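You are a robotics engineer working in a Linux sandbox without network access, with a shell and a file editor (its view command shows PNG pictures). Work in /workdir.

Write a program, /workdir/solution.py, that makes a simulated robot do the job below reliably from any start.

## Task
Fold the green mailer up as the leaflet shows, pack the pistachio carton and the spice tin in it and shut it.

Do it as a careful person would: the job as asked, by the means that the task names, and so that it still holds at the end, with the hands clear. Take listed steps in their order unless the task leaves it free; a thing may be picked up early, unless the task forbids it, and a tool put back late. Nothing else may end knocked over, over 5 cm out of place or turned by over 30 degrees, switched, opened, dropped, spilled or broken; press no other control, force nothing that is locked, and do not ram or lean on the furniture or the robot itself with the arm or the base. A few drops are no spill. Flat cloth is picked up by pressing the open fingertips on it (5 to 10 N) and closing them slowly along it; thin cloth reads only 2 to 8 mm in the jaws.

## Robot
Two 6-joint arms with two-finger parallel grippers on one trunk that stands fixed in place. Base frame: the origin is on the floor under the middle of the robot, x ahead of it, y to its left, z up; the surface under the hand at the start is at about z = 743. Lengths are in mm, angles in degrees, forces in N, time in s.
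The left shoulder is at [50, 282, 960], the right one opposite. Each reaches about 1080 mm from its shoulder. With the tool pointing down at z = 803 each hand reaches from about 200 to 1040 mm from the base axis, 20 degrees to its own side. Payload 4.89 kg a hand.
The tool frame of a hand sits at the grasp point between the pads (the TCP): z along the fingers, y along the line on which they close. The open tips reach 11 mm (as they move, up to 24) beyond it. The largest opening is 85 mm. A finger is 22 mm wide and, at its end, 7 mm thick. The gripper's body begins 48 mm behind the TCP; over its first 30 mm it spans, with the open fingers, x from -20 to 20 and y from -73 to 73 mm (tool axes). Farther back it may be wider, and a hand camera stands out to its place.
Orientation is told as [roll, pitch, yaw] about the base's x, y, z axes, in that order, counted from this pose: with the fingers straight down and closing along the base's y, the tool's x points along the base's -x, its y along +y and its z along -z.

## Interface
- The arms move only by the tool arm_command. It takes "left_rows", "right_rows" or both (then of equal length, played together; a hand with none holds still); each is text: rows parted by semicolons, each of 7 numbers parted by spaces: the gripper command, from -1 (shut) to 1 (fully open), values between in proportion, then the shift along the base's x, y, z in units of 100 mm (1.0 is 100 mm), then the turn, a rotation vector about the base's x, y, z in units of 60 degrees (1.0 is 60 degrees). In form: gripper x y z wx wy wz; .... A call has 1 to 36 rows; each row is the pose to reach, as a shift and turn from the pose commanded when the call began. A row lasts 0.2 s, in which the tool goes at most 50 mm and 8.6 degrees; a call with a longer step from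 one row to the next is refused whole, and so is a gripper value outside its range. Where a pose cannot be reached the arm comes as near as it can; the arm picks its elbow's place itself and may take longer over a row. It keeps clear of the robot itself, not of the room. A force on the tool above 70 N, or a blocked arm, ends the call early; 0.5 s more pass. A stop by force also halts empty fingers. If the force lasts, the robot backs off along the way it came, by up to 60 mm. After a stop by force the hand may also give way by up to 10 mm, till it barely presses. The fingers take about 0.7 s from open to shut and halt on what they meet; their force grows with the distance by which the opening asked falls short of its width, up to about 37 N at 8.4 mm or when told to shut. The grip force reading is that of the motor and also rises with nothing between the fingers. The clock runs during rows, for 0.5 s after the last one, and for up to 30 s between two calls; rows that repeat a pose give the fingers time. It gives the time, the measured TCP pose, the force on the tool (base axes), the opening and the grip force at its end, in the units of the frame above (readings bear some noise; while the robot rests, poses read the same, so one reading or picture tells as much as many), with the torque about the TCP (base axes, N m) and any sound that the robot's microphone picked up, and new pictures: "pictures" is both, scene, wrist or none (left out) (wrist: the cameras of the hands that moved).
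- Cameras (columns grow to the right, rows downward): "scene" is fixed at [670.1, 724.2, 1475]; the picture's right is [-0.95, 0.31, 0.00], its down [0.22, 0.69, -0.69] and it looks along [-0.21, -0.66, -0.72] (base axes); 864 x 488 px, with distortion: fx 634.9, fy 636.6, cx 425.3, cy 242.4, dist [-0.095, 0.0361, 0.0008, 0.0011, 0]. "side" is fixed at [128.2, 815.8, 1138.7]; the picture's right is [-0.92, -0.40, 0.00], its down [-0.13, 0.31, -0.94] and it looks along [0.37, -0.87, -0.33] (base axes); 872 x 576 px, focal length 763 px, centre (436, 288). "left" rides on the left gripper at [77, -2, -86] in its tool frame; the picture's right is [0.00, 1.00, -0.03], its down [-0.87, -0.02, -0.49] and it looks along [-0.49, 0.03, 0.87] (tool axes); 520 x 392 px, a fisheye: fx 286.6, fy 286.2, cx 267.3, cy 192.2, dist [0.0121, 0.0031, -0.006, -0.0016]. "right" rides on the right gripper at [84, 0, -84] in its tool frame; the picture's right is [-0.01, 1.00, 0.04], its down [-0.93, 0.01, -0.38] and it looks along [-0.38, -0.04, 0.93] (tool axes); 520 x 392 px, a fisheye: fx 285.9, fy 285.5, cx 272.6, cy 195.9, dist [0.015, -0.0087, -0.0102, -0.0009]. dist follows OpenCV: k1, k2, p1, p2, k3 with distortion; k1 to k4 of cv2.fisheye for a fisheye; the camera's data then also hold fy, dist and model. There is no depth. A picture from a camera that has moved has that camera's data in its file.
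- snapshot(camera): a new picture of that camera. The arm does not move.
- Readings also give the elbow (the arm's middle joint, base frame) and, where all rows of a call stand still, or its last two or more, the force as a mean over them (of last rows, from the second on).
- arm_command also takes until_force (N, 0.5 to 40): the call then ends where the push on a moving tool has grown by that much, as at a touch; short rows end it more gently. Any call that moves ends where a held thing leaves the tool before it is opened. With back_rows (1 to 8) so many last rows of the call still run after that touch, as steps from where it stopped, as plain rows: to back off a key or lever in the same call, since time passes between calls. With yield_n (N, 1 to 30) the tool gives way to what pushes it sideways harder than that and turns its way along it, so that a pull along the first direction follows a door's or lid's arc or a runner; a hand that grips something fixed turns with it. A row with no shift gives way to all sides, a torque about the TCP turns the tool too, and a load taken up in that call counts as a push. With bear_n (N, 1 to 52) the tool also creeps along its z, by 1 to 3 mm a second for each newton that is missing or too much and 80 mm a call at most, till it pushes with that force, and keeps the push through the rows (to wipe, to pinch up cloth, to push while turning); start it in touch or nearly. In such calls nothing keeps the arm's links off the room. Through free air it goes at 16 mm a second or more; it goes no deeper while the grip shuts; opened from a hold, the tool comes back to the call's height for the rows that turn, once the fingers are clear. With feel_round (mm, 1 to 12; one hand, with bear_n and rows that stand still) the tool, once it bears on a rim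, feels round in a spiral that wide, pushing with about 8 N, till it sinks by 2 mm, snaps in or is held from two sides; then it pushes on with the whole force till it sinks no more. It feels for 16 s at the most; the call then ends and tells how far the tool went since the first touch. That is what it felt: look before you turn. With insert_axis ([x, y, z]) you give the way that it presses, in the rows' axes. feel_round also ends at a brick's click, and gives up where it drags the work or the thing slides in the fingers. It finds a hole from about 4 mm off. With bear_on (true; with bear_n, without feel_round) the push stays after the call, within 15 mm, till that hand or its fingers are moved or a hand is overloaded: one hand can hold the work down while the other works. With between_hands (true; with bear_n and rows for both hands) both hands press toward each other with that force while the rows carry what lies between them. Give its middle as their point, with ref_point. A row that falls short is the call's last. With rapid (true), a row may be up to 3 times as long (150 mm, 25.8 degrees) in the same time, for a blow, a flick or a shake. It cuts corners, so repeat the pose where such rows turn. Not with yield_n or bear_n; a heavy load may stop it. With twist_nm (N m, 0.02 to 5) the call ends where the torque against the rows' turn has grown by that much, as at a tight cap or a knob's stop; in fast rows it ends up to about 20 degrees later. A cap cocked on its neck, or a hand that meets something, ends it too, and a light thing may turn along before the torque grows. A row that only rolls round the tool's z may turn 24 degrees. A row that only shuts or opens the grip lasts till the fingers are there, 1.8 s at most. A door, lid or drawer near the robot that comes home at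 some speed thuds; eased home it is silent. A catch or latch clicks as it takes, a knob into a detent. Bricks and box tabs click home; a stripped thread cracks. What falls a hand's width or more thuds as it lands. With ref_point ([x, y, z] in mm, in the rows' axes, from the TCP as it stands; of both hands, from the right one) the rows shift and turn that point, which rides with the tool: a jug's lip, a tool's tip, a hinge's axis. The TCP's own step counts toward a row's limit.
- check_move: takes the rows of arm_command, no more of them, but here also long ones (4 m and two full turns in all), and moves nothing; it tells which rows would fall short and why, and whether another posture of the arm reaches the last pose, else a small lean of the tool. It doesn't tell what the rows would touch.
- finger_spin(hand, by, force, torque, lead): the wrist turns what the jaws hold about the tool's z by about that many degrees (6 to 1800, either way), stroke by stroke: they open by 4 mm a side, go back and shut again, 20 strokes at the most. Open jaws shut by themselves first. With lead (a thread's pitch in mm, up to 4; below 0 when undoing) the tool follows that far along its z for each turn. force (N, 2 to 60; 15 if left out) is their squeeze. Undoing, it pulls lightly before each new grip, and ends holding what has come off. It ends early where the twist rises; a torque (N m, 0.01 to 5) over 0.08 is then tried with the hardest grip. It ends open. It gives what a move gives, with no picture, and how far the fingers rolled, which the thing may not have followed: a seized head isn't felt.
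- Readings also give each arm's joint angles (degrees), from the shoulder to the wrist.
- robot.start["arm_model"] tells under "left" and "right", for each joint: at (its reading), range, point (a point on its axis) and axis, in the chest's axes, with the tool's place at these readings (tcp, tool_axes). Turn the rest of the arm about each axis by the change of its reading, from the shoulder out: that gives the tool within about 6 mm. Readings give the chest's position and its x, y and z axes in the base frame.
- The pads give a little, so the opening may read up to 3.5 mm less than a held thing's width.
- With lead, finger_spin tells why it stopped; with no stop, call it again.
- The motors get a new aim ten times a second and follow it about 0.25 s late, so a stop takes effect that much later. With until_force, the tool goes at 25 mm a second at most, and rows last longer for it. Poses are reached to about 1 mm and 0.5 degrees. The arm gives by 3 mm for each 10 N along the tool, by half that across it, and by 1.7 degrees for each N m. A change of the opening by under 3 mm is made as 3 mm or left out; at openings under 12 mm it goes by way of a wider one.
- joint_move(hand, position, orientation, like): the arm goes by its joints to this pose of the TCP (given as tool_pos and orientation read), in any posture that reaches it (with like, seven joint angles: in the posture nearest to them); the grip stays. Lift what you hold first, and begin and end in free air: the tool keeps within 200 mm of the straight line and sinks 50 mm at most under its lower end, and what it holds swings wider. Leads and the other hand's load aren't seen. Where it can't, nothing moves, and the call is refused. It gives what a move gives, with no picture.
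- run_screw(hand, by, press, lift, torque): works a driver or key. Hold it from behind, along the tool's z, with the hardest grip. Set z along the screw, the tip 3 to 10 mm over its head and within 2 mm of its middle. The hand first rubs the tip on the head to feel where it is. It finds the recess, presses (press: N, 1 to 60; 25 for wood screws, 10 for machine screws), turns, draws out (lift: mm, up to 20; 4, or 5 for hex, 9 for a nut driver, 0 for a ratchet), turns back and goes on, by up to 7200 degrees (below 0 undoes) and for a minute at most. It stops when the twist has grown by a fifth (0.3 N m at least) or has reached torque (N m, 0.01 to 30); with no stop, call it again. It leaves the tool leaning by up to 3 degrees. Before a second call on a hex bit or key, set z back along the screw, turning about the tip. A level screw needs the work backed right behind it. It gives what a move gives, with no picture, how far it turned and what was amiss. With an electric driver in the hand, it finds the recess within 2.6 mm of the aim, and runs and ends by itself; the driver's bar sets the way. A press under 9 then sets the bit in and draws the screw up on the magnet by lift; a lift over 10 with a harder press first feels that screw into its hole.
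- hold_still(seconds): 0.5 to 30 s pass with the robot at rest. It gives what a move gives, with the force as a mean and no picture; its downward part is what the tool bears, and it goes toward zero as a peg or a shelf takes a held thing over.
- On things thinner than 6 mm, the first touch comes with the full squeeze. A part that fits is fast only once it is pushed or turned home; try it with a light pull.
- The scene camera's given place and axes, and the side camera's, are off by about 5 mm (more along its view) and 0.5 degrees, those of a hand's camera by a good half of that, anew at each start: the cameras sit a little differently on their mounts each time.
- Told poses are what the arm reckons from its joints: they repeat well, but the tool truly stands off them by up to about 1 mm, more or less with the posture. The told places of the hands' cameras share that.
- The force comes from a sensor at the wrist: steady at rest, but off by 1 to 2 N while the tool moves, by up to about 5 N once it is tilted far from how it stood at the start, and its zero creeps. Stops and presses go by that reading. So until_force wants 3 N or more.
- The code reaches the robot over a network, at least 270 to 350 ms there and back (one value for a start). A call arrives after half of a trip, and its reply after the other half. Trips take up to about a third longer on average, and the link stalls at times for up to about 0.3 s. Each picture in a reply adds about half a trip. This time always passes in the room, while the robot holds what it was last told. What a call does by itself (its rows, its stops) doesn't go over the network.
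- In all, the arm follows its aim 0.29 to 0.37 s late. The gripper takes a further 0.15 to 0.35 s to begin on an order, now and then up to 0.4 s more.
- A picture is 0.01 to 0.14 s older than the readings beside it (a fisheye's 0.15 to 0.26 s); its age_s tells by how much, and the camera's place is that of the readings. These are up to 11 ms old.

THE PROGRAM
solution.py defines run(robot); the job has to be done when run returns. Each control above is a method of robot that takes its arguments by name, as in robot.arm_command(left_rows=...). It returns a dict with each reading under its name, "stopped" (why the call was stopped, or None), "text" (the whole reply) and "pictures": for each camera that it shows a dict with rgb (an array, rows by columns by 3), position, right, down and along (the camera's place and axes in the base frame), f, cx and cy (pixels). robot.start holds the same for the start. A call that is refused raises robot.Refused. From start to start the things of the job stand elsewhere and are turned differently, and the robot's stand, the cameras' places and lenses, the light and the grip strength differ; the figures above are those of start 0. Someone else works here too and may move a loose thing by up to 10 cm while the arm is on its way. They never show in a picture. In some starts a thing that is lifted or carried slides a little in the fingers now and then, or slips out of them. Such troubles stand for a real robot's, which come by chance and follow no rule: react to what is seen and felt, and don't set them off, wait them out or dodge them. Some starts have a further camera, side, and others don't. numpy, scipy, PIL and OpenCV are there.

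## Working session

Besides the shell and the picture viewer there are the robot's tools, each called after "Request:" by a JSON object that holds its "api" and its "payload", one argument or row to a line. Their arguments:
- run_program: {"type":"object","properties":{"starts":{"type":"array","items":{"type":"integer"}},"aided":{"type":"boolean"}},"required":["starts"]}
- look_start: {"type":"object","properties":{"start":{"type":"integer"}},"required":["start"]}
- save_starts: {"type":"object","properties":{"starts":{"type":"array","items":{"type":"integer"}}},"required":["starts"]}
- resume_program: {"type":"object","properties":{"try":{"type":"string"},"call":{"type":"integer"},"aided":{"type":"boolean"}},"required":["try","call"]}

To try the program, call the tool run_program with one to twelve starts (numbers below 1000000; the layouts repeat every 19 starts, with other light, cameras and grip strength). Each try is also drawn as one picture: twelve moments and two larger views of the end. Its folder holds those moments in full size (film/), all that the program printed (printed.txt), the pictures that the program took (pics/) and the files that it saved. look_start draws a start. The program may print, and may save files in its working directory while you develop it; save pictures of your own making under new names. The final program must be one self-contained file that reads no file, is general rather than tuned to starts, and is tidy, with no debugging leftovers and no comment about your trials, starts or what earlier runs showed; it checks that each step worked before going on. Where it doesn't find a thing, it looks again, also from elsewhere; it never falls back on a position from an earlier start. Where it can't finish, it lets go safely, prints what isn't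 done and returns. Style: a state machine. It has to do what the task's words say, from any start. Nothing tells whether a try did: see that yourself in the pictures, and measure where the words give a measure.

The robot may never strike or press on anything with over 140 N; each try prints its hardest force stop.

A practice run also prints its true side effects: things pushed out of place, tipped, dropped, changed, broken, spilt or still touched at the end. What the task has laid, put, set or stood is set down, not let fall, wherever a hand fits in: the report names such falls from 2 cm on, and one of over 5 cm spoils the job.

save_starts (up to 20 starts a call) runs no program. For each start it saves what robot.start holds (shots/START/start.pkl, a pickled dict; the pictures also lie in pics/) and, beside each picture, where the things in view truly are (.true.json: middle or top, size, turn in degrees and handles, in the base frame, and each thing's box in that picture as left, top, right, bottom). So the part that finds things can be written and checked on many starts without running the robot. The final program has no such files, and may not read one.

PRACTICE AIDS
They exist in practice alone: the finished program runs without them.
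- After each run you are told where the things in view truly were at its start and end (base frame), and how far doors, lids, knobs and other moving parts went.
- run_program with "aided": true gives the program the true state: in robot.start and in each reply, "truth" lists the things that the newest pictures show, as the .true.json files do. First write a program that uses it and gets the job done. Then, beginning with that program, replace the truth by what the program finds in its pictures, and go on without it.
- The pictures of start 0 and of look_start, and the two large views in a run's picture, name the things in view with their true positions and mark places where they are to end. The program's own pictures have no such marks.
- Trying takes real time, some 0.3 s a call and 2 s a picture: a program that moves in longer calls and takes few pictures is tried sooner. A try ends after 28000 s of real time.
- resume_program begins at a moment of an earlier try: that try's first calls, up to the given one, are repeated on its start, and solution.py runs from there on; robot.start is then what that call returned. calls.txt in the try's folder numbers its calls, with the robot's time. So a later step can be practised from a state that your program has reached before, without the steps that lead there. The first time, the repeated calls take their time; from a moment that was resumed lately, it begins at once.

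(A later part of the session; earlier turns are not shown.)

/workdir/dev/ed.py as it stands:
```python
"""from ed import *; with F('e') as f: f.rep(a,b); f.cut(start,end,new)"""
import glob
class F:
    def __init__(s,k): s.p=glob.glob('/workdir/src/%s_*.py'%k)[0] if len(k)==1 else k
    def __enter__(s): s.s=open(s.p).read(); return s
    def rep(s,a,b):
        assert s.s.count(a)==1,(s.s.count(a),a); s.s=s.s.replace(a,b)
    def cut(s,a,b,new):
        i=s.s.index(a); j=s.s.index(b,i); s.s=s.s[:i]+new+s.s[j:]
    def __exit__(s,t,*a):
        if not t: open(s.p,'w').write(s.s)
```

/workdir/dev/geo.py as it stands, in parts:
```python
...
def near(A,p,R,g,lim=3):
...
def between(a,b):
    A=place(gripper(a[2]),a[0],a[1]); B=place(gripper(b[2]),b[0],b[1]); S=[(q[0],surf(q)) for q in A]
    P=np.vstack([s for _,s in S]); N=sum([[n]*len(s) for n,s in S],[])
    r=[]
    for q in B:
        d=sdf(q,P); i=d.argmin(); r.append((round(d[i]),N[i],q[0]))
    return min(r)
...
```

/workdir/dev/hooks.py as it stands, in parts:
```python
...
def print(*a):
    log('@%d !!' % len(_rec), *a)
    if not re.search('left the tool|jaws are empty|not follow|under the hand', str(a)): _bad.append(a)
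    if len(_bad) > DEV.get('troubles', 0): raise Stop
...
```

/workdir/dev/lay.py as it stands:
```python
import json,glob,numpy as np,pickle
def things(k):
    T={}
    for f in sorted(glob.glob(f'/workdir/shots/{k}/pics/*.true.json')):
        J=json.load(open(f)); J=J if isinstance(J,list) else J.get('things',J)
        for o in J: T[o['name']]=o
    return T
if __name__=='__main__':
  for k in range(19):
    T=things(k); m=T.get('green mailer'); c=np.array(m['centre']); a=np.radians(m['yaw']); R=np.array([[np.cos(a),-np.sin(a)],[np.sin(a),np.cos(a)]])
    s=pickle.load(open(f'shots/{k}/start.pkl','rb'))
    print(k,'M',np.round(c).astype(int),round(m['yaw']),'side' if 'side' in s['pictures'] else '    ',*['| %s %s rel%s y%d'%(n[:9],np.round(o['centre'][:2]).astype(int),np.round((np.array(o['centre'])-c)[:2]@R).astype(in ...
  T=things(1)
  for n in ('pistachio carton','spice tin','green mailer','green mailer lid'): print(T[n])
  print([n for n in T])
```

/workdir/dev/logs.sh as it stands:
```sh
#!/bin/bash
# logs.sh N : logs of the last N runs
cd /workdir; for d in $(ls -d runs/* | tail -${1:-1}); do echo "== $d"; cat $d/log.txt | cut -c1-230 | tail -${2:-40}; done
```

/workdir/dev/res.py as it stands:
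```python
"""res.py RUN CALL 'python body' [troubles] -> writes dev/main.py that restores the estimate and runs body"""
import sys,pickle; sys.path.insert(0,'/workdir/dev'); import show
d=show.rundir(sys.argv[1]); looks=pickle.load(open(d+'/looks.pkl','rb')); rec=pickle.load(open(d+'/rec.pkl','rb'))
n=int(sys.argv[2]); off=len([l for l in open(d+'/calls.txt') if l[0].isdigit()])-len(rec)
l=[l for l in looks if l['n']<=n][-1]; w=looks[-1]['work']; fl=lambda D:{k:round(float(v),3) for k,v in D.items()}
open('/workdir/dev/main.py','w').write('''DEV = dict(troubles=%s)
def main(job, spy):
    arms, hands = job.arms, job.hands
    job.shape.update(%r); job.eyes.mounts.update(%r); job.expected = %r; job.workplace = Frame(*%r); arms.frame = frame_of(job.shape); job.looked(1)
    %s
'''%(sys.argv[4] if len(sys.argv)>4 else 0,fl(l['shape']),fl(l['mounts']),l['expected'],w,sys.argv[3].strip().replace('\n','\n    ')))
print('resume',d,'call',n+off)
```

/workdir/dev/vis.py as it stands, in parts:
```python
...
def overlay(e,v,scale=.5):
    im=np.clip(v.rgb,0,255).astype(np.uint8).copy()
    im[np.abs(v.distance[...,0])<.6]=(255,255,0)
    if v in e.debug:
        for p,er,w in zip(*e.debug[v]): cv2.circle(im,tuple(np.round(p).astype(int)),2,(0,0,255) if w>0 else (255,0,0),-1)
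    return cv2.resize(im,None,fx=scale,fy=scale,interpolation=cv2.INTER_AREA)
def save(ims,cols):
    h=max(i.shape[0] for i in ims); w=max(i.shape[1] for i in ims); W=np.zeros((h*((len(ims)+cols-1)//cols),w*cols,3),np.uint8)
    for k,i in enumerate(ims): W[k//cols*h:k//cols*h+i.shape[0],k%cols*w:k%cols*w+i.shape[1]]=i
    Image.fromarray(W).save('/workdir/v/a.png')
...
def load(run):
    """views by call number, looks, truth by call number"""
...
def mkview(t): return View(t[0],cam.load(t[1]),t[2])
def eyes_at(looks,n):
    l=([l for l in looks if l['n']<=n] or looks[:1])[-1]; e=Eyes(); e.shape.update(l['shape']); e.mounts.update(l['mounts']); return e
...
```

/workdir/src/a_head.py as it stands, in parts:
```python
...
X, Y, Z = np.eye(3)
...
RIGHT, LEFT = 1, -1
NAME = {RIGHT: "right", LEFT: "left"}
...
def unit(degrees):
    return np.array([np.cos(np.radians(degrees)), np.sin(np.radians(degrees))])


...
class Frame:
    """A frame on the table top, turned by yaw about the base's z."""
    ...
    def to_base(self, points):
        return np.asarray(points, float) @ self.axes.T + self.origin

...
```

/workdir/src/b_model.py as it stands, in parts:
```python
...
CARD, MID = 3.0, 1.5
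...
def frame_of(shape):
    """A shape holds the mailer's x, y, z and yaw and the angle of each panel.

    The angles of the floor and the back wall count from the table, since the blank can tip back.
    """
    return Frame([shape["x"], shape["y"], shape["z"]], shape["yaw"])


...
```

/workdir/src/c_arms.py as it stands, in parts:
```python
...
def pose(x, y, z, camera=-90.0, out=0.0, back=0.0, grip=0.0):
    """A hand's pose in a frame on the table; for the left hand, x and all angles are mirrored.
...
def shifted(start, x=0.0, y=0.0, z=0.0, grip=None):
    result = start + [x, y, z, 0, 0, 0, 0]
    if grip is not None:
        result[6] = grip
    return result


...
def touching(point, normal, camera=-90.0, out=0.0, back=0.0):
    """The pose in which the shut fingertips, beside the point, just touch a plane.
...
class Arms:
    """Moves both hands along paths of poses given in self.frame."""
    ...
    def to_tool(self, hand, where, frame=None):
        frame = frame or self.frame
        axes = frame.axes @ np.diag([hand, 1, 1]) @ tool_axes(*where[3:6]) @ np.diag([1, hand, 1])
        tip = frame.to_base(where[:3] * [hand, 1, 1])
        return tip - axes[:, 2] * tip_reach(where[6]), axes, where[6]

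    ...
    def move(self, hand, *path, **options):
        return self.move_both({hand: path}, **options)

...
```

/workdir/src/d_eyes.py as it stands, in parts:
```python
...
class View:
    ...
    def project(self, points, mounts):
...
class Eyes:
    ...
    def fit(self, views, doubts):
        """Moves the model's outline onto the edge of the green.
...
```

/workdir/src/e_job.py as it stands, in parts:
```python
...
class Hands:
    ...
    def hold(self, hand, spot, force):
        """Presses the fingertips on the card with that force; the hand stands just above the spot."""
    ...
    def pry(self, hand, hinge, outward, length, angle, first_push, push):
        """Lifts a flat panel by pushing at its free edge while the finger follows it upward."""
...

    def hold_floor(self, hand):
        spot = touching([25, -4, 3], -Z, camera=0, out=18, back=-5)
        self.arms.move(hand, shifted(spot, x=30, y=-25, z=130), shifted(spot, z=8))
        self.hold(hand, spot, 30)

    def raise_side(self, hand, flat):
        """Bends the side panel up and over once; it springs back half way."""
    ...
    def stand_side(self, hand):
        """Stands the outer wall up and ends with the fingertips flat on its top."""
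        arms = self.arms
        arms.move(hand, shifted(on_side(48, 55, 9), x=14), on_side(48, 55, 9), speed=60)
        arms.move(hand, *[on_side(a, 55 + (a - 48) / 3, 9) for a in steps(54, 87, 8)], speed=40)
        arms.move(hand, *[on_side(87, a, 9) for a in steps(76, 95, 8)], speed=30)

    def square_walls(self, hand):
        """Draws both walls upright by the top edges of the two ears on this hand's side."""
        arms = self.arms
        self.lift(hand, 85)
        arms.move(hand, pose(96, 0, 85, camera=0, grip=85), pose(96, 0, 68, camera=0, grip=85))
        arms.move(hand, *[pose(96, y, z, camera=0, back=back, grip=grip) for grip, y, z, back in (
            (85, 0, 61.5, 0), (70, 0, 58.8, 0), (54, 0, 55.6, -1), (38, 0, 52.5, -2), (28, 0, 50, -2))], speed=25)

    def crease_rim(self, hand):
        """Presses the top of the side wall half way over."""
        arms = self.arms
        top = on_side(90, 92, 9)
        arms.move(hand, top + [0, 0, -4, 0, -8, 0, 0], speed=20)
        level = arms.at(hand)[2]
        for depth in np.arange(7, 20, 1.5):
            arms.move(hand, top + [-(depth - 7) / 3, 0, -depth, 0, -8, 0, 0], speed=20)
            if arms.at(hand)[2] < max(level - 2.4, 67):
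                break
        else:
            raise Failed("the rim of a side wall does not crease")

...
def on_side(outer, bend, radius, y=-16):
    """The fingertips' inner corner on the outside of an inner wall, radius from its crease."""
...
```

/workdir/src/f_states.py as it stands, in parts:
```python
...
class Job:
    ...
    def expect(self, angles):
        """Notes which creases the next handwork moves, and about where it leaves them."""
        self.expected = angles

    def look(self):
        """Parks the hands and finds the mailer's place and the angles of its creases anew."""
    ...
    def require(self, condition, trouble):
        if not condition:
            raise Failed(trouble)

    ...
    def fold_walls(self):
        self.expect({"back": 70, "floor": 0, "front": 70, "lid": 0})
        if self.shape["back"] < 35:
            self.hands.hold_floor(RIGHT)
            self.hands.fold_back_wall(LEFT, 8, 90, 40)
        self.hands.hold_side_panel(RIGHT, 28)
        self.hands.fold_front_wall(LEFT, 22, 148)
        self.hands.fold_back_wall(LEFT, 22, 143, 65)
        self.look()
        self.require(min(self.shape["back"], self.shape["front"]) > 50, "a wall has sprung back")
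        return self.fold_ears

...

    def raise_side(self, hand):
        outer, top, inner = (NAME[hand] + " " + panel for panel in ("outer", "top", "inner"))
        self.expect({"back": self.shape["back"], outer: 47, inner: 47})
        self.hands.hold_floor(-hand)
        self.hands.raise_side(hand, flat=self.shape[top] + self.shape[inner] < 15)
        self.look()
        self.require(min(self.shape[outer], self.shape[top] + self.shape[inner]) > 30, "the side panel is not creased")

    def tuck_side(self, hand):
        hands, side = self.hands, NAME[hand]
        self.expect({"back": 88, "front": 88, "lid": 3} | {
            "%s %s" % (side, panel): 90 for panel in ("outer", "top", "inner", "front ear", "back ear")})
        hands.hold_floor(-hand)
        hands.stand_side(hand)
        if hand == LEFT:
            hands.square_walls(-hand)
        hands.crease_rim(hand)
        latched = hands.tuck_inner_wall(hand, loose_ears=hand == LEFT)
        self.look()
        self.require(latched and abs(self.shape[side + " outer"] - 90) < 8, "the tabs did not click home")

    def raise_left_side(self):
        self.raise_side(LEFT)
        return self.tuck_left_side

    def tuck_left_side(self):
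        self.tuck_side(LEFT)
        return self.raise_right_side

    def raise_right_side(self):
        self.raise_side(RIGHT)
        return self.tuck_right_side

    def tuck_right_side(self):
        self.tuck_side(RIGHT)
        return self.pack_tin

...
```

```bash
cd /workdir; cat dev/geo.py
```

```text
"""Geometric models for offline clearance checks."""
import numpy as np, cv2
from scipy.spatial.transform import Rotation as Rot
X,Y,Z=np.eye(3)
def rot(a,d):
    a=np.asarray(a,float); return Rot.from_rotvec(a/np.linalg.norm(a)*np.radians(d)).as_matrix()
def ext(g): return 11+np.sqrt(57.5**2-(37-(85.4-g)/2)**2)-44
def link(name,a,b,hx,ht,pad=0):
    a=np.array(a,float); b=np.array(b,float); z=(b-a)/np.linalg.norm(b-a); x=X if abs(z[0])<.1 else Y; y=np.cross(z,x)
    return (name,(a+b)/2,np.c_[x,y,z],np.array([hx,ht,np.linalg.norm(b-a)/2+pad]),'box')
def gripper(g,cam=(82,0,-85)):
    e=ext(g); P=[]; I=np.eye(3); b=-138.4
    for s in (1,-1):
        n='+' if s>0 else '-'
        P.append(('pad'+n,np.array([0,s*(g/2+3.3),e-18.75]),I,np.array([11,3.3,18.75]),'box'))
        P.append(('plate'+n,np.array([0,s*(g/2+9.5),e-26]),I,np.array([7.5,3.2,19.5]),'box'))
        j1=np.array([0,s*(g/2+7.5),e-44.5]); j2=np.array([0,s*(g/2+25.5),e-51])
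        P.append(link('foll'+n,j1,j2,13.5,6,4))
        P.append(link('knuck'+n,j1,[0,s*13.2,b+60.9],19.5,6,5))
        o=np.array([30.6,b+54.9]); t=np.array([abs(j2[1]),j2[2]]); r1,r2=32.1,50; d=np.linalg.norm(t-o); a=(r1*r1-r2*r2+d*d)/2/d; h=np.sqrt(r1*r1-a*a); u=(t-o)/d
        k=o+a*u+h*np.array([u[1],-u[0]]); j3=np.array([0,s*k[0],k[1]])
        P.append(link('coupl'+n,j2,j3,13.5,6,4))
        P.append(link('driv'+n,[0,s*o[0],o[1]],j3,6,6))
    P.append(('palm',np.array([0,0,b+56]),I,np.array([17,24,21]),'box'))
    P.append(('base',np.array([0,0,b+40]),I,np.array([27,40,16]),'box'))
    P.append(('neck',np.array([0,0,b-10]),I,np.array([38,38,38]),'cyl'))
    P.append(('wrist',np.array([0,0,-242]),I,np.array([42,42,58]),'cyl'))
    c=np.array(cam,float); Rc=rot(Y,-25)
    P.append(('cam',c-Rc[:,2]*12,Rc,np.array([14,19,13]),'box'))
    P.append(link('brack',c-Rc[:,2]*20,[30,0,-128],10,4))
    P.append(('conn',np.array([-46,0,-100]),I,np.array([10,13,22]),'box'))
    return P
def mir(p): return [(-x,y) for x,y in p]
def miry(p): return [(x,-y) for x,y in p]
def rect(a,b,c,d): return [(a,c),(b,c),(b,d),(a,d)]
EAR=[(90,59.5),(140,59.5),(142,62),(142,100),(118,113),(90,115)]
WING=[(82,121),(92,123),(104,129),(118,142),(128,156),(135,168),(135,202),(82,221)]
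INNER=[(161.1,-54),(221,-51),(221,51),(161.1,54)]
FLAP=[(77.5,227),(77.5,263),(75,273),(68,281),(58,283)]
PANELS={'floor':(None,None,None,rect(-93.2,93.2,-56.5,56.5)),
 'F':('floor',(0,-56.5),-X,rect(-90,90,-117,-56.5)),'B':('floor',(0,56.5),X,rect(-90,90,56.5,117.6)),
 'Lid':('B',(0,117.6),X,rect(-82,82,117.6,227)),'T':('Lid',(0,227),X,FLAP+mir(FLAP)[::-1])}
for n,s,f in (('R',1,lambda p:p),('L',-1,mir)):
    PANELS.update({'eF'+n:('F',(90*s,0),-s*Y,f(miry(EAR))),'eB'+n:('B',(90*s,0),-s*Y,f(EAR)),'W'+n:('Lid',(82*s,0),-s*Y,f(WING)),
     'o'+n:('floor',(93.2*s,0),-s*Y,f(rect(93.2,154.3,-58,58))),'t'+n:('o'+n,(154.3*s,0),-s*Y,f(rect(154.3,161.1,-54,54))),'i'+n:('t'+n,(161.1*s,0),-s*Y,f(INNER))})
def frames(A):
    T={}
    for n,(par,pv,ax,poly) in PANELS.items():
        if par is None: T[n]=(np.eye(3),np.zeros(3)); continue
        R=rot(ax,A.get(n) or 0); c=np.array([*pv,1.5]); Rp,tp=T[par]
        T[n]=(Rp@R,Rp@(c-R@c)+tp)
    return T
def polys(A):
    T=frames(A); return {n:np.array([(*p,1.5) for p in PANELS[n][3]])@T[n][0].T+T[n][1] for n in T}
SAMP={}
for n,(_,_,_,poly) in PANELS.items():
    p=np.array(poly,np.float32); lo,hi=p.min(0),p.max(0)
    q=[(x,y) for x in np.arange(lo[0],hi[0],3) for y in np.arange(lo[1],hi[1],3) if cv2.pointPolygonTest(p,(float(x),float(y)),False)>0]
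    for a,b in zip(p,np.roll(p,-1,0)): q+=list(np.linspace(a,b,int(np.linalg.norm(b-a)/2)+2))
    SAMP[n]=np.c_[np.array(q),np.full(len(q),1.5)]
def sdf(part,P):
    _,c,R,h,kind=part; q=(P-c)@R
    d=np.abs(q)-h if kind=='box' else np.stack([np.hypot(q[:,0],q[:,1])-h[0],np.abs(q[:,2])-h[2]],1)
    return np.linalg.norm(np.maximum(d,0),axis=1)+np.minimum(d.max(1),0)
def place(parts,p,R): return [(n,p+R@c,R@Q,h,k) for n,c,Q,h,k in parts]
def faces(part):
    _,c,R,h,kind=part
    ring=np.array([(1,1),(-1,1),(-1,-1),(1,-1)],float) if kind=='box' else np.array([(np.cos(a),np.sin(a)) for a in np.arange(12)*np.pi/6])
    top=np.c_[ring,np.ones(len(ring))]*h@R.T+c; bot=np.c_[ring,-np.ones(len(ring))]*h@R.T+c
    return [top,bot]+[np.array([top[i-1],top[i],bot[i],bot[i-1]]) for i in range(len(ring))]
def surf(part):
    return np.vstack([np.linspace(f[i-1],f[i],5) for f in faces(part) for i in range(len(f))])
def near(A,p,R,g,lim=3):
    T=frames(A); out=[]; parts=place(gripper(g),p,R)
    for n in T:
        P=SAMP[n]@T[n][0].T+T[n][1]
        d=[(sdf(q,P).min()-1.5,q[0]) for q in parts]
        out+=['%s/%s:%.0f'%(k,n,v) for v,k in sorted(d)[:1] if v<lim]
    d=min((min(f[:,2].min() for f in faces(q)),q[0]) for q in parts)
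    if d[0]<lim: out.append('%s/table:%.0f'%(d[1],d[0]))
    return out
def between(a,b):
    A=place(gripper(a[2]),a[0],a[1]); B=place(gripper(b[2]),b[0],b[1]); S=[(q[0],surf(q)) for q in A]
    P=np.vstack([s for _,s in S]); N=sum([[n]*len(s) for n,s in S],[])
    r=[]
    for q in B:
        d=sdf(q,P); i=d.argmin(); r.append((round(d[i]),N[i],q[0]))
    return min(r)
def draw(A,hands,az,el,size=420,scale=1.0,centre=(0,0,90),text=''):
    V=rot(Z,az)@rot(Y,-el); eye,rt,up=V[:,0],V[:,1],V[:,2]
    im=np.full((size,size,3),245,np.uint8); zb=np.full((size,size),-1e9); F=[]
    for n,p in polys(A).items(): F.append((p,(90,190,110) if n[0] not in 'eWT' else (170,200,90)))
    for (p,R,g),col in zip(hands,((120,130,230),(230,130,120))):
        for q in place(gripper(g),p,R): F+=[(f,col) for f in faces(q)]
    gx,gy=np.meshgrid(np.arange(size),np.arange(size))
    for f,col in F:
        q=np.c_[(f-centre)@rt*scale+size/2,size/2-(f-centre)@up*scale,(f-centre)@eye*scale]
        n=np.cross(q[1]-q[0],q[len(q)//2]-q[0]); n/=np.linalg.norm(n)+1e-9
        m=np.zeros((size,size),np.uint8); pts=np.round(q[:,:2]).astype(np.int32); cv2.fillPoly(m,[pts],1); cv2.polylines(m,[pts],True,2,1)
        i=np.nonzero(m); d=np.clip(q[0,2]-(n[0]*(i[1]-q[0,0])+n[1]*(i[0]-q[0,1]))/(n[2] if abs(n[2])>1e-4 else 1e-4),q[:,2].min(),q[:,2].max())
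        k=d>zb[i]-.3; j=(i[0][k],i[1][k]); zb[j]=d[k]
        im[j]=np.where((m[j]==2)[:,None],np.array(col)*.3,np.array(col)*(.6+.4*abs(n[2])))
    cv2.putText(im,text,(3,12),0,.4,(0,0,0)); return im
```

```bash
cd /workdir && cat > dev/clr.py <<'E'
"""from clr import *; chk(A, hand, pose[, other pose])"""
import sys,glob; sys.path.insert(0,'/workdir/dev'); import geo
exec(''.join(open(p).read() for p in sorted(glob.glob('/workdir/src/[a-y]_*.py'))))
def tool(hand,p): return Arms.to_tool(None,hand,p,Frame([0,0,0],0))
def chk(A,hand,p,q=None,lim=15):
    return ' '.join(geo.near(A,*tool(hand,p),lim=lim))+(' HANDS%s'%(geo.between(tool(hand,p),tool(-hand,q)),) if q is not None else '')
EARS=dict(eFL=72,eFR=72,eBL=72,eBR=72)
E
cat > /tmp/t.py <<'E'
import sys; sys.path.insert(0,'/workdir/dev')
from clr import *
A=dict(F=72,B=68,oR=47,tR=2,iR=28,**EARS)
for cam,out,back,x in ((0,18,-5,25),(0,10,-5,20),(-40,18,-5,25),(-50,15,-5,25),(-60,18,-5,25),(-90,18,0,25)):
    sp=touching([x,-4,3],-Z,camera=cam,out=out,back=back)
    print(cam,out,chk(A,1,sp,on_side(90,102,46,y=-4)),'|',chk(A|dict(F=87,B=87,oR=90,tR=90,iR=90,eFR=90,eBR=90,oL=90,tL=14,iL=80),1,sp))
def against(a, lift=0.0,out=57):
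    c, s = unit(a)
    x, z = [-87, 66 + lift] + 50 * np.array([c, -s]) + MID * np.array([s, c])
    return touching(np.array([x, -8, z]), [-s, 0, -c], out=out)
for o,i in ((47,28),(40,28),(52,32)):
  for a,l in ((10,0),(70,0),(99,0),(103,4)): print(o,a,chk(dict(F=87,B=87,oR=o,tR=2,iR=i,eFR=85,eBR=85,eFL=0,eBL=0),1,against(a,l),lim=25))
  print(chk(dict(F=87,B=87,oR=o,tR=2,iR=i,eFR=85,eBR=85),1,pose(100,0,52,camera=0,grip=40),lim=25))
E
python3 /tmp/t.py
```

```text
0 18 pad+/floor:0 coupl+/F:14 cam/iR:-12 pad+/table:3 HANDS(18, 'conn', 'conn') | pad+/floor:0 coupl+/F:1 coupl-/Lid:7 pad+/table:3
0 10 pad+/floor:0 cam/iR:6 pad+/table:3 HANDS(4, 'conn', 'conn') | pad+/floor:0 coupl+/F:3 coupl-/Lid:7 pad+/table:3
-40 18 pad-/floor:0 coupl-/eBR:14 cam/iR:7 pad-/table:3 HANDS(22, 'conn', 'conn') | pad-/floor:0 coupl+/F:9 coupl-/Lid:13 coupl-/eBR:7 coupl-/WR:13 coupl-/oR:3 coupl-/tR:-1 coupl-/iR:-1 pad-/table:3
-50 15 pad-/floor:-0 pad-/table:3 HANDS(20, 'base', 'conn') | pad-/floor:-0 coupl+/F:13 coupl-/eBR:10 coupl-/oR:3 coupl-/tR:-2 coupl-/iR:-2 pad-/table:3
-60 18 pad-/floor:0 coupl-/eBR:14 pad-/table:3 HANDS(25, 'base', 'conn') | pad-/floor:0 coupl-/eFR:9 coupl-/eBR:7 coupl-/oR:-4 coupl-/tR:-7 coupl-/iR:-7 pad-/table:3
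-90 18 pad-/floor:0 coupl-/eFR:6 pad-/table:3 HANDS(29, 'coupl+', 'knuck+') | pad-/floor:0 conn/Lid:8 coupl-/eFR:0 coupl-/eBR:3 conn/WR:10 coupl-/oR:-7 coupl-/tR:-7 coupl-/iR:-7 pad-/table:3
47 10 conn/Lid:13 conn/T:24 coupl-/eFR:19 coupl-/eBR:22 conn/WR:13 neck/iR:25
47 70 plate-/floor:10 cam/F:16 conn/B:10 conn/Lid:10 neck/eFR:19 base/eBR:22 conn/WR:22 wrist/iR:1 plate-/table:13
47 99 plate-/floor:6 cam/F:16 conn/B:10 conn/Lid:10 wrist/iR:9 pad-/oL:10 plate-/table:9
47 103 plate-/floor:10 cam/F:16 conn/B:10 conn/Lid:10 wrist/iR:15 pad-/oL:12 plate-/table:13
coupl-/Lid:3 coupl-/T:18 pad+/eFR:-4 pad-/eBR:-4 coupl-/WR:-5 pad+/oR:20 pad+/tR:23
40 10 conn/Lid:13 conn/T:24 coupl-/eFR:19 coupl-/eBR:22 conn/WR:13
40 70 plate-/floor:10 cam/F:16 conn/B:10 conn/Lid:10 neck/eFR:19 base/eBR:22 conn/WR:22 wrist/iR:15 plate-/table:13
40 99 plate-/floor:6 cam/F:16 conn/B:10 conn/Lid:10 wrist/iR:23 pad-/oL:10 plate-/table:9
40 103 plate-/floor:10 cam/F:16 conn/B:10 conn/Lid:10 pad-/oL:12 plate-/table:13
coupl-/Lid:3 coupl-/T:18 pad+/eFR:-4 pad-/eBR:-4 coupl-/WR:-5
52 10 conn/Lid:13 conn/T:24 coupl-/eFR:19 coupl-/eBR:22 conn/WR:13 neck/iR:13
52 70 plate-/floor:10 cam/F:16 conn/B:10 conn/Lid:10 neck/eFR:19 base/eBR:22 conn/WR:22 wrist/iR:-11 plate-/table:13
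52 99 plate-/floor:6 cam/F:16 conn/B:10 conn/Lid:10 wrist/iR:-2 pad-/oL:10 plate-/table:9
52 103 plate-/floor:10 cam/F:16 conn/B:10 conn/Lid:10 wrist/iR:3 pad-/oL:12 plate-/table:13
coupl-/Lid:3 coupl-/T:18 pad+/eFR:-4 pad-/eBR:-4 coupl-/WR:-5 pad+/oR:16 pad+/tR:18 knuck+/iR:16
```

```bash
cd /workdir && cat > /tmp/e.py <<'E'
import sys; sys.path.insert(0,'/workdir/dev')
from ed import *
with F('e') as f:
    f.cut("    def hold_floor(self, hand):","        arms.move(hand, shifted(on_side(48, 55, 9), x=14)",'''    def hold_floor(self, hand, camera=-55):
        spot = touching([25, -4, CARD], -Z, camera=camera, out=18, back=-3.5)
        self.arms.move(hand, shifted(spot, x=30, y=-25, z=130), shifted(spot, z=8))
        self.hold(hand, spot, 30)

    def crease_side(self, hand):
        return self.pry(hand, np.array([157.0, -4]), X[:2], 64, 68, 8, 10)

    def bend_side(self, hand, *corners):
        """Pushes on the inner wall through these pairs of the outer wall's angle and the bend above it."""
        arms = self.arms
        start = on_side(*corners[0], 46, y=-4)
        arms.move(hand, shifted(start, x=12, z=15), shifted(start, x=8))
        for first, last in zip(corners, corners[1:]):
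            count = int(np.abs(np.subtract(last, first)).max() // 8) + 2
            arms.move(hand, *[on_side(*angles, 46, y=-4) for angles in np.linspace(first, last, count)], speed=70)

    def stand_side(self, hand, outer):
        """Rolls the side over once, stands its outer wall up and ends with the fingertips flat on its top."""
        arms = self.arms
        arms.move(hand, shifted(on_side(outer, 26, 46, y=-4), x=20, z=60))
        self.bend_side(hand, (outer, 26), (outer, 60), (90, 60), (90, 102), (38, 40))
''')
    f.cut("        arms.move(hand, pose(96, 0, 85, camera=0, grip=85)","    def crease_rim",'''        arms.move(hand, pose(99, 0, 85, camera=0, grip=85), pose(99, 0, 68, camera=0, grip=85))
        arms.move(hand, *[pose(x, 0, z, camera=0, back=back, grip=grip) for grip, x, z, back in (
            (85, 99, 61.5, 0), (70, 97, 58.8, 0), (54, 95, 55.6, -1), (38, 92, 52.5, -2), (28, 90, 50, -2))], speed=25)

''')
with F('f') as f:
    f.cut("    def raise_side(self, hand):","        if hand == LEFT:\n            hands.square",'''    def raise_side(self, hand):
        outer, top, inner = (NAME[hand] + " " + panel for panel in ("outer", "top", "inner"))
        self.expect({"back": self.shape["back"], outer: 40, inner: 28})
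        self.hands.hold_floor(-hand)
        if self.shape[top] + self.shape[inner] > 15 or self.hands.crease_side(hand):
            self.hands.bend_side(hand, (0, 22), (0, 60), (78, 56), (30, 26))
        self.look()
        self.require(self.shape[outer] > 22, "the outer wall did not rise")

    def tuck_side(self, hand):
        hands, side = self.hands, NAME[hand]
        self.expect({"back": 88, "front": 88, "lid": 3, "right outer": self.shape["right outer"]} | {
            "%s %s" % (side, panel): 90 for panel in ("outer", "top", "inner", "front ear", "back ear")})
        hands.hold_floor(-hand, camera=-55 if hand == LEFT else 0)
        hands.stand_side(hand, min(self.shape[side + " outer"], 45))
''')
    f.cut("    def raise_left_side(self):","    def tuck_right_side",'''    def raise_left_side(self):
        self.raise_side(LEFT)
        return self.raise_right_side

    def raise_right_side(self):
        self.raise_side(RIGHT)
        return self.tuck_left_side

    def tuck_left_side(self):
        self.tuck_side(LEFT)
        return self.tuck_right_side

''')
    f.rep("self.hands.hold_floor(RIGHT)","self.hands.hold_floor(RIGHT, camera=0)")
E
python3 /tmp/e.py && python3 dev/res.py 40/1 75 'job.run(job.raise_left_side)' 0 && ./mk
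```

```text
resume /workdir/runs/040_start1 call 144
```

Request:
{"api": "resume_program", "payload": {
  "try": "040_start1",
  "call": 142,
  "aided": true
}}

```text
start 1: the program ran to its end; ended at 779 s after 211 calls; force stops 0; side effects: none; picture: runs/042_start1/film.png
truly, at the start (base frame, mm): green mailer middle [484.0, 28.0, 751.0], turned -85.0 degrees; pistachio carton middle [472.0, 373.0, 759.0], turned 35.0 degrees; green mailer inside top [488.0, 28.0, 753.0], turned -85.0 degrees; spice tin middle [543.0, -266.0, 758.0], turned -43.0 degrees; green mailer right inner wall middle [499.0, -163.0, 751.0], turned to 0.0 degrees (shut 90.0, open 0.0); green mailer right wall top middle [496.0, -130.0, 751.0], turned to 0.0 degrees (shut 90.0, open 0.0); green mailer right outer wall middle [494.0, -96.0, 751.0], turned to -0.0 degrees (shut 90.0, open 0.0); green mailer right back ear middle [578.0, -80.0, 751.0], turned to 0.0 degrees (shut 90.0, open 0.0); green mailer left lid wing middle [648.0, 145.0, 751.0], turned to 0.0 degrees (shut 90.0, open 0.0); mailer leaflet middle [883.0, 101.0, 882.0], turned -78.0 degrees; green mailer right front ear middle [408.0, -94.0, 751.0], turned to -0.0 degrees (shut 90.0, open 0.0); green mailer left back ear middle [560.0, 149.0, 751.0], turned to 0.0 degrees (shut 90.0, open 0.0); green mailer right lid wing middle [665.0, -63.0, 751.0], turned to 0.0 degrees (shut 90.0, open 0.0); green mailer left inner wall middle [469.0, 218.0, 751.0], turned to 0.0 degrees (shut 90.0, open 0.0); green mailer back wall middle [571.0, 35.0, 751.0], turned to -0.0 degrees (shut 90.0, open 0.0); green mailer left wall top middle [471.0, 185.0, 751.0], turned to 0.0 degrees (shut 90.0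, open 0.0)
truly, at the end (base frame, mm): green mailer middle [603.0, 50.0, 751.0], turned -83.0 degrees; pistachio carton middle [603.0, 67.0, 762.0], turned 8.0 degrees; green mailer inside top [607.0, 50.0, 753.0], turned -83.0 degrees; spice tin middle [633.0, 2.0, 761.0], turned -13.0 degrees; green mailer right wall top middle [615.0, -40.0, 813.0], turned to 81.2 degrees (shut 90.0, open 0.0); green mailer left wall top middle [592.0, 139.0, 812.0], turned to 88.9 degrees (shut 90.0, open 0.0); green mailer right front ear middle [583.0, -44.0, 781.0], turned to 89.5 degrees (shut 90.0, open 0.0); green mailer left front ear middle [560.0, 135.0, 781.0], turned to 89.5 degrees (shut 90.0, open 0.0); green mailer right lid wing middle [614.0, -32.0, 787.0], turned to 89.0 degrees (shut 90.0, open 0.0); green mailer right outer wall middle [615.0, -43.0, 782.0], turned to 89.6 degrees (shut 90.0, open 0.0); green mailer left lid wing middle [593.0, 132.0, 787.0], turned to 89.0 degrees (shut 90.0, open 0.0); green mailer right inner wall middle [614.0, -36.0, 783.0], turned to 98.1 degrees (shut 90.0, open 0.0); green mailer left outer wall middle [591.0, 143.0, 782.0], turned to 89.5 degrees (shut 90.0, open 0.0); green mailer left inner wall middle [592.0, 136.0, 782.0], turned to 90.4 degrees (shut 90.0, open 0.0); green mailer right back ear middle [645.0, -36.0, 780.0], turned to 89.5 degrees (shut 90.0, open 0.0); green mailer left back ear middle [623.0, 143.0, 780.0], turned to 89.5 degrees (shut 90.0, open 0.0)
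truly, parts that move: green mailer right inner wall turns from 90 (shut) to 0 (open) degrees: 0 at the start, 0 to 107.5 on the way, 98.1 at the end; green mailer right wall top turns from 90 (shut) to 0 (open) degrees: 0 at the start, -0.2 to 84.6 on the way, 81.2 at the end; green mailer right outer wall turns from 90 (shut) to 0 (open) degrees: -0 at the start, -0 to 90.4 on the way, 89.6 at the end; green mailer right back ear turns from 90 (shut) to 0 (open) degrees: 0 at the start, 0 to 90 on the way, 89.5 at the end; green mailer left lid wing turns from 90 (shut) to 0 (open) degrees: 0 at the start, 0 to 93.7 on the way, 89 at the end; green mailer right front ear turns from 90 (shut) to 0 (open) degrees: -0 at the start, -0 to 90 on the way, 89.5 at the end; green mailer left back ear turns from 90 (shut) to 0 (open) degrees: 0 at the start, 0 to 93.3 on the way, 89.5 at the end; green mailer right lid wing turns from 90 (shut) to 0 (open) degrees: 0 at the start, -0.4 to 93.8 on the way, 89 at the end
```

```bash
cd /workdir && dev/logs.sh 1
```

```text
== runs/042_start1
@0  m1.00 F=70 B=68 eFL=91 eBL=81 eFR=84 eBR=70
@21 raise left side m0.81 err 0.6 0.6 -0.2 y-0.1 B=64? eFL=91(72!) eBL=82(72!) oL=36 iL=26 eFR=85(72!)
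@43 raise right side m0.76 err 0.8 0.8 -0.2 y-0.0 B=62? eFL=91(72!) eBL=81(72!) eFR=85(72!) oR=36 iR=26
@76 tuck left side m0.79 err 2.2 1.1 -0.2 y0.1 F=94? B=87? Lid=-0? eFL=90 eBL=90? oL=88 tL=88 iL=90 eFR=85(72!) eBR=70(76!) oR=24
@107 tuck right side m0.86 err 0.8 0.9 -0.2 y-0.1 F=97? B=88? Lid=-0 eFR=90 eBR=90? oR=90 tR=88(81!) iR=98
  spice 0.79 at [292.  52.] err [-3. -1.] -0
@129 pack tin m0.89 err 0.3 -0.1 -0.2 y-0.2 tR=88(81!)
  spice 0.71 at [48. 23.] err [-1.  2.] -0
  pista 0.80 at [-354.   49.] err [ 0. -0.] -1
@150 pack carton m0.87 err 0.4 0.1 -0.2 y-0.3 tR=88(81!)
  pista 0.55
@162 move box m0.85 err 0.7 0.5 -0.2 y-0.1 tR=88(81!)
@176 crease flap m0.90 err 0.9 0.2 -0.2 y-0.1 Lid=2 T=31 tR=88(81!)
@211 shut lid m0.91 err 0.1 0.5 -0.2 y0.1 Lid=91? T=90? WL=90 WR=90 tR=87(81!)
@211 !! The mailer is folded, packed and shut.
```

View /workdir/runs/042_start1/film.png

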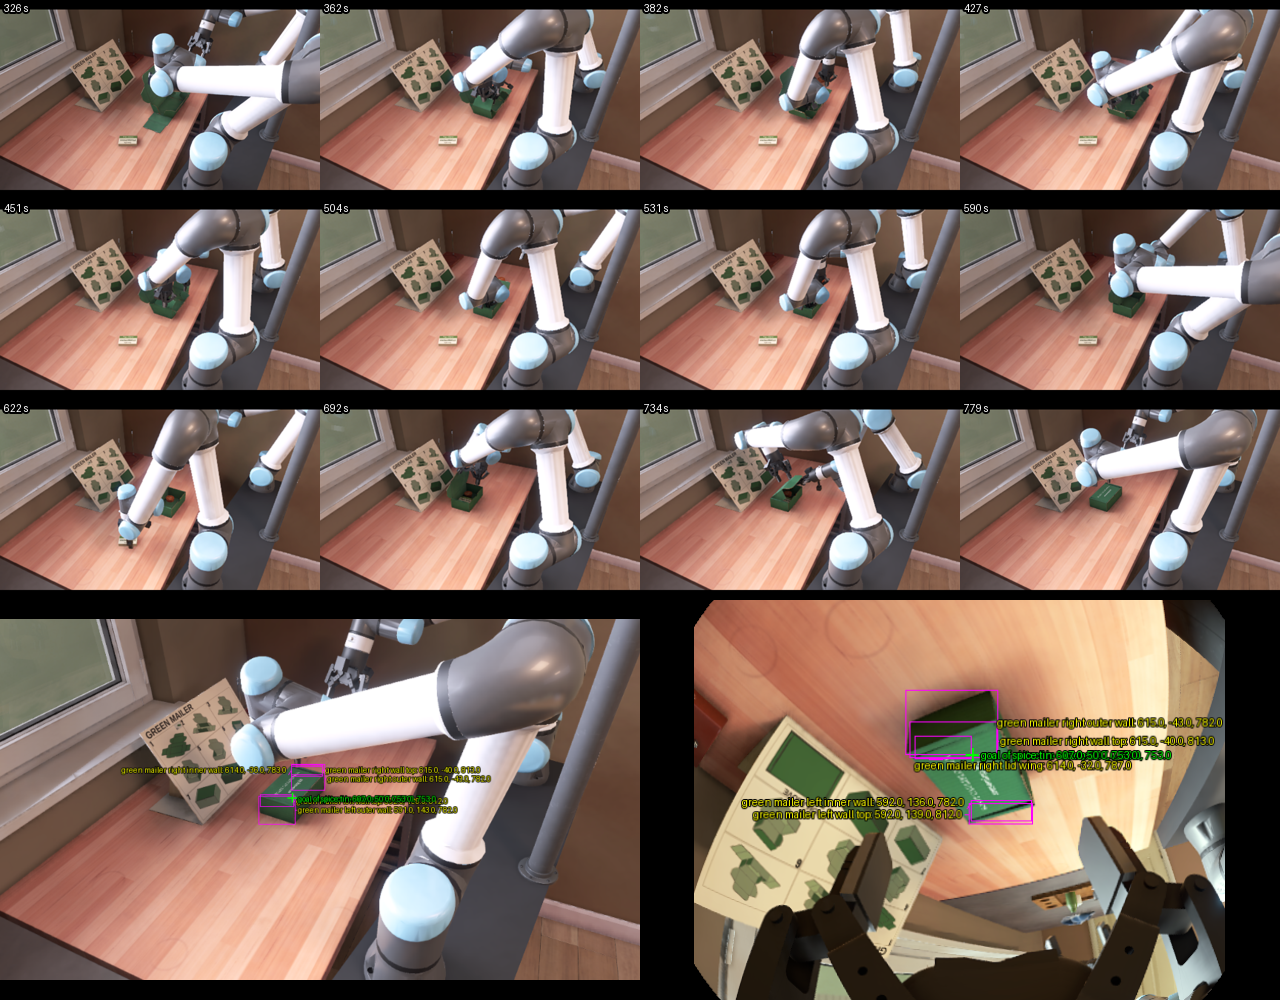

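```bash
cd /workdir; cp -r src src_042; python3 dev/show.py -1 52:107 | cut -c1-180
```

```text
52 bend_side<stand_side L(-167,-4,86 g0 F1,0,0 ) F=66 B=61 eFL=72 eFR=72 eBL=72 eBR=71 oL=48 oR=36 iR=29 tL=2 iL=48 M(-1,0,0,0)
53 stand_side<tuck_side L(-148,-16,60 g0 F-1,1,0 pad-/iL:1) oL=50
54  L(-99,-16,75 g0 F-2,0,1 pad-/iL:1) eFL=90 eBL=90 oL=90 iL=52
55  L(-97,-16,72 g0 F-1,1,5 pad-/tL:1 pad-/iL:0) tL=5 iL=70
56 lift<square_walls R(23,-4,84 g0 F0,1,0 ) iL=73
58 square_walls<tuck_side R(90,1,52 g28 F1,0,8 coupl-/Lid:-2 pad+/eFR:-3 pad-/eBR:-2 coupl-/WR:-2) F=88 B=88 eFR=83 eBR=83 oR=27
59 crease_rim<tuck_side L(-94,-16,71 g0 F-4,-1,10 pad-/tL:-0 pad-/iL:-0) tL=14 iL=84
60  L(-93,-16,70 g0 F-4,-2,17 pad-/tL:-1 pad-/iL:-1) tL=16
61  L(-93,-16,70 g0 F-4,-2,19 pad-/tL:-1 pad-/iL:-1) tL=22 iL=81
62  L(-91,-16,68 g0 F0,-3,18 pad-/tL:-1 pad-/iL:-1) tL=47 iL=68
63 tuck_inner_wall<tuck_side L(-86,-15,70 g0 F-6,0,21 pad-/oL:-0 pad-/tL:-0 pad-/iL:0) tL=54 iL=49
64 lift<tuck_inner_wall R(90,-1,99 g28 F0,0,0 ) eFR=80 eBR=79
66 tuck_inner_wall<tuck_side L(-87,-15,67 g0 F-5,0,15 pad-/oL:-0 pad-/tL:-0 pad-/iL:-0) F=82 eFR=72 tL=50 M(2,0,0,0)
67  R(-67,-8,19 g0 F2,2,2 pad+/iL:-1) eBR=77 tL=60 iL=101
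68  R(-85,-8,19 g0 F18,-1,1 pad+/eFL:0 pad+/eBL:1 pad+/iL:-3) HANDS(18, 'foll+', 'pad+') iL=119 M(0,1,1,0)
69  L(-86,-15,66 g0 F-8,-1,18 pad-/tL:-1 pad-/iL:-1) HANDS(10, 'coupl+', 'pad+') tL=68 iL=112 M(-2,2,1,0)
70  L(-86,-15,65 g0 F-7,-4,37 pad-/oL:0 pad-/tL:-1 pad-/iL:-1) R(-85,-8,17 g0 F7,3,3 pad+/eFL:1 pad+/iL:-2) HANDS(11, 'coupl+', 'pad+') tL=79 iL=101
71  R(69,-20,139 g0 F0,1,0 ) F=84 tL=90 iL=90 heard: click, click
72  L(-135,-31,92 g0 F0,0,0 )  M(-2,1,1,0)
73 park<look L(-185,-60,255 g85 F0,1,0 ) R(184,-59,254 g85 F1,1,0 ) oR=23
77 hold_floor<tuck_side L(-25,-4,15 g0 F0,0,0 )  M(-2,-1,0,0)
81 bend_side<stand_side R(172,-5,74 g0 F2,1,0 pad-/iR:0) tR=8 iR=49 M(-2,0,0,0)
82  R(64,-5,94 g0 F2,0,1 pad-/iR:-0) F=87 eFR=90 oR=90
83  R(58,-5,63 g0 F0,0,4 pad+/iR:0) HANDS(19, 'conn', 'conn') eBR=90 tR=12 iR=98
84  R(167,-5,87 g0 F0,0,1 ) oR=46 tR=2 iR=49
85 stand_side<tuck_side R(148,-17,60 g0 F1,0,1 pad-/iR:0) eFR=84 eBR=84
86  R(99,-17,75 g0 F2,-1,2 pad+/iR:-0) eFR=89 oR=87 tR=3 iR=58
87  R(98,-17,73 g0 F1,0,4 pad+/iR:-0) tR=5 iR=72
88 crease_rim<tuck_side R(93,-16,71 g0 F1,-1,10 pad+/tR:-0 pad+/iR:-0) eBR=89 oR=89 tR=9 iR=89
89  R(93,-16,70 g0 F1,-4,17 pad+/tR:-1 pad+/iR:-1) tR=11
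92  R(91,-16,70 g0 F1,-4,27 pad+/tR:-1 pad+/iR:-1) tR=12
93  R(90,-16,69 g0 F0,-4,27 pad+/tR:-1 pad+/iR:-1) tR=21
94  R(90,-16,64 g0 F0,-2,19 pad+/oR:1 pad+/tR:-1 pad+/iR:-1) oR=86 tR=85 iR=39
95 tuck_inner_wall<tuck_side R(86,-17,68 g0 F6,-4,16 pad-/oR:-1 pad-/tR:-1 pad-/iR:0) oR=90 tR=56
97  L(36,-8,63 g0 F1,1,0 pad+/iR:0) iR=44 M(-3,0,0,0)
98  R(86,-16,65 g0 F2,1,7 pad+/oR:-0 pad+/tR:-0 pad+/iR:0) tR=54 iR=47 M(-6,0,0,0)
99  L(66,-8,20 g0 F-1,1,1 pad-/iR:-1) tR=79 iR=87
100  L(84,-8,19 g0 F-15,1,-1 pad-/eFR:0 pad-/eBR:1 pad-/iR:-2) tR=73 iR=108 M(0,2,-1,0)
101  R(86,-16,65 g0 F5,-2,12 pad+/oR:1 pad+/tR:-0 pad+/iR:-0) HANDS(10, 'pad+', 'coupl-') F=89 tR=80 iR=100 M(4,2,-1,0) heard: click, click
103  R(136,-32,92 g0 F0,0,0 ) iR=98 M(3,2,-1,0)
```

```bash
cd /workdir && cat dev/vis.py; ls runs/042_start1/pics | head -30
```

```text
import sys,pickle,time,glob,json
sys.path.insert(0,'/workdir/dev')
exec(''.join(open(f).read() for f in sorted(glob.glob('/workdir/src/[a-y]_*.py'))))
exec(open('/workdir/dev/hooks.py').read().replace("open('log.txt', 'w')","sys.stdout"))
import lay
from PIL import Image
def toolof(s,n): return (np.array(s[n+'_tool_pos']),Rotation.from_euler('xyz',s[n+'_orientation'],degrees=True).as_matrix()@DOWN) if n in('left','right') else None
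def tframe(T):
    class S: now={k.replace('green mailer ',''):v for k,v in T.items()}
    return true_frame(S)
def overlay(e,v,scale=.5):
    im=np.clip(v.rgb,0,255).astype(np.uint8).copy()
    im[np.abs(v.distance[...,0])<.6]=(255,255,0)
    if v in e.debug:
        for p,er,w in zip(*e.debug[v]): cv2.circle(im,tuple(np.round(p).astype(int)),2,(0,0,255) if w>0 else (255,0,0),-1)
    return cv2.resize(im,None,fx=scale,fy=scale,interpolation=cv2.INTER_AREA)
def save(ims,cols):
    h=max(i.shape[0] for i in ims); w=max(i.shape[1] for i in ims); W=np.zeros((h*((len(ims)+cols-1)//cols),w*cols,3),np.uint8)
    for k,i in enumerate(ims): W[k//cols*h:k//cols*h+i.shape[0],k%cols*w:k%cols*w+i.shape[1]]=i
    Image.fromarray(W).save('/workdir/v/a.png')
import cam, show
def load(run):
    """views by call number, looks, truth by call number"""
    d=show.rundir(run); rec=pickle.load(open(d+'/rec.pkl','rb')); looks=pickle.load(open(d+'/looks.pkl','rb'))
    snaps=[r for r in rec if r['call']=='snapshot']; files=sorted(glob.glob(d+'/pics/*.png'))[-len(snaps):]; V={}; TT={}; T={}; last=None
    for r in rec:
        T=T|r['truth']; TT[r['n']]=T
        if r['call']!='snapshot': last=r['rep']; continue
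        f=files.pop(0); assert r['cam'] in f
        V[r['n']]=(r['cam'],f,toolof(last,r['cam']) if last else None)
    return V,looks,TT
def mkview(t): return View(t[0],cam.load(t[1]),t[2])
def eyes_at(looks,n):
    l=([l for l in looks if l['n']<=n] or looks[:1])[-1]; e=Eyes(); e.shape.update(l['shape']); e.mounts.update(l['mounts']); return e
print=builtins.print
201_right.json
201_right.png
202_left.json
202_left.png
225_right.json
225_right.png
226_left.json
226_left.png
261_right.json
261_right.png
262_left.json
262_left.png
295_right.json
295_right.png
296_left.json
296_left.png
299_right.json
299_right.png
318_right.json
318_right.png
319_left.json
319_left.png
322_left.json
322_left.png
340_right.json
340_right.png
341_left.json
341_left.png
353_right.json
353_right.png
```

```bash
cd /workdir && cat > dev/ov.py <<'E'
"""ov.py RUN n,n : overlays of the estimate at those looks"""
import sys; sys.path.insert(0,'/workdir/dev')
from vis import *
V,looks,TT=load(sys.argv[1]); ims=[]
for n in map(int,sys.argv[2].split(',')):
    e=eyes_at(looks,n); vs=[mkview(V[k]) for k in (n,n-1)]
    print(n,round(e.fit(vs,{'x':.01}),2))
    for v in vs:
        im=overlay(e,v,1); c=v.project(frame_of(e.shape).to_base([0,20,60]),e.mounts).astype(int)
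        x,y=np.clip(c-[290,250],0,[1040-580,784-500]); ims.append(im[y:y+500,x:x+580])
save(ims,2)
E
python3 dev/ov.py 42 43,76
```

```text
43 0.75
76 0.79
```

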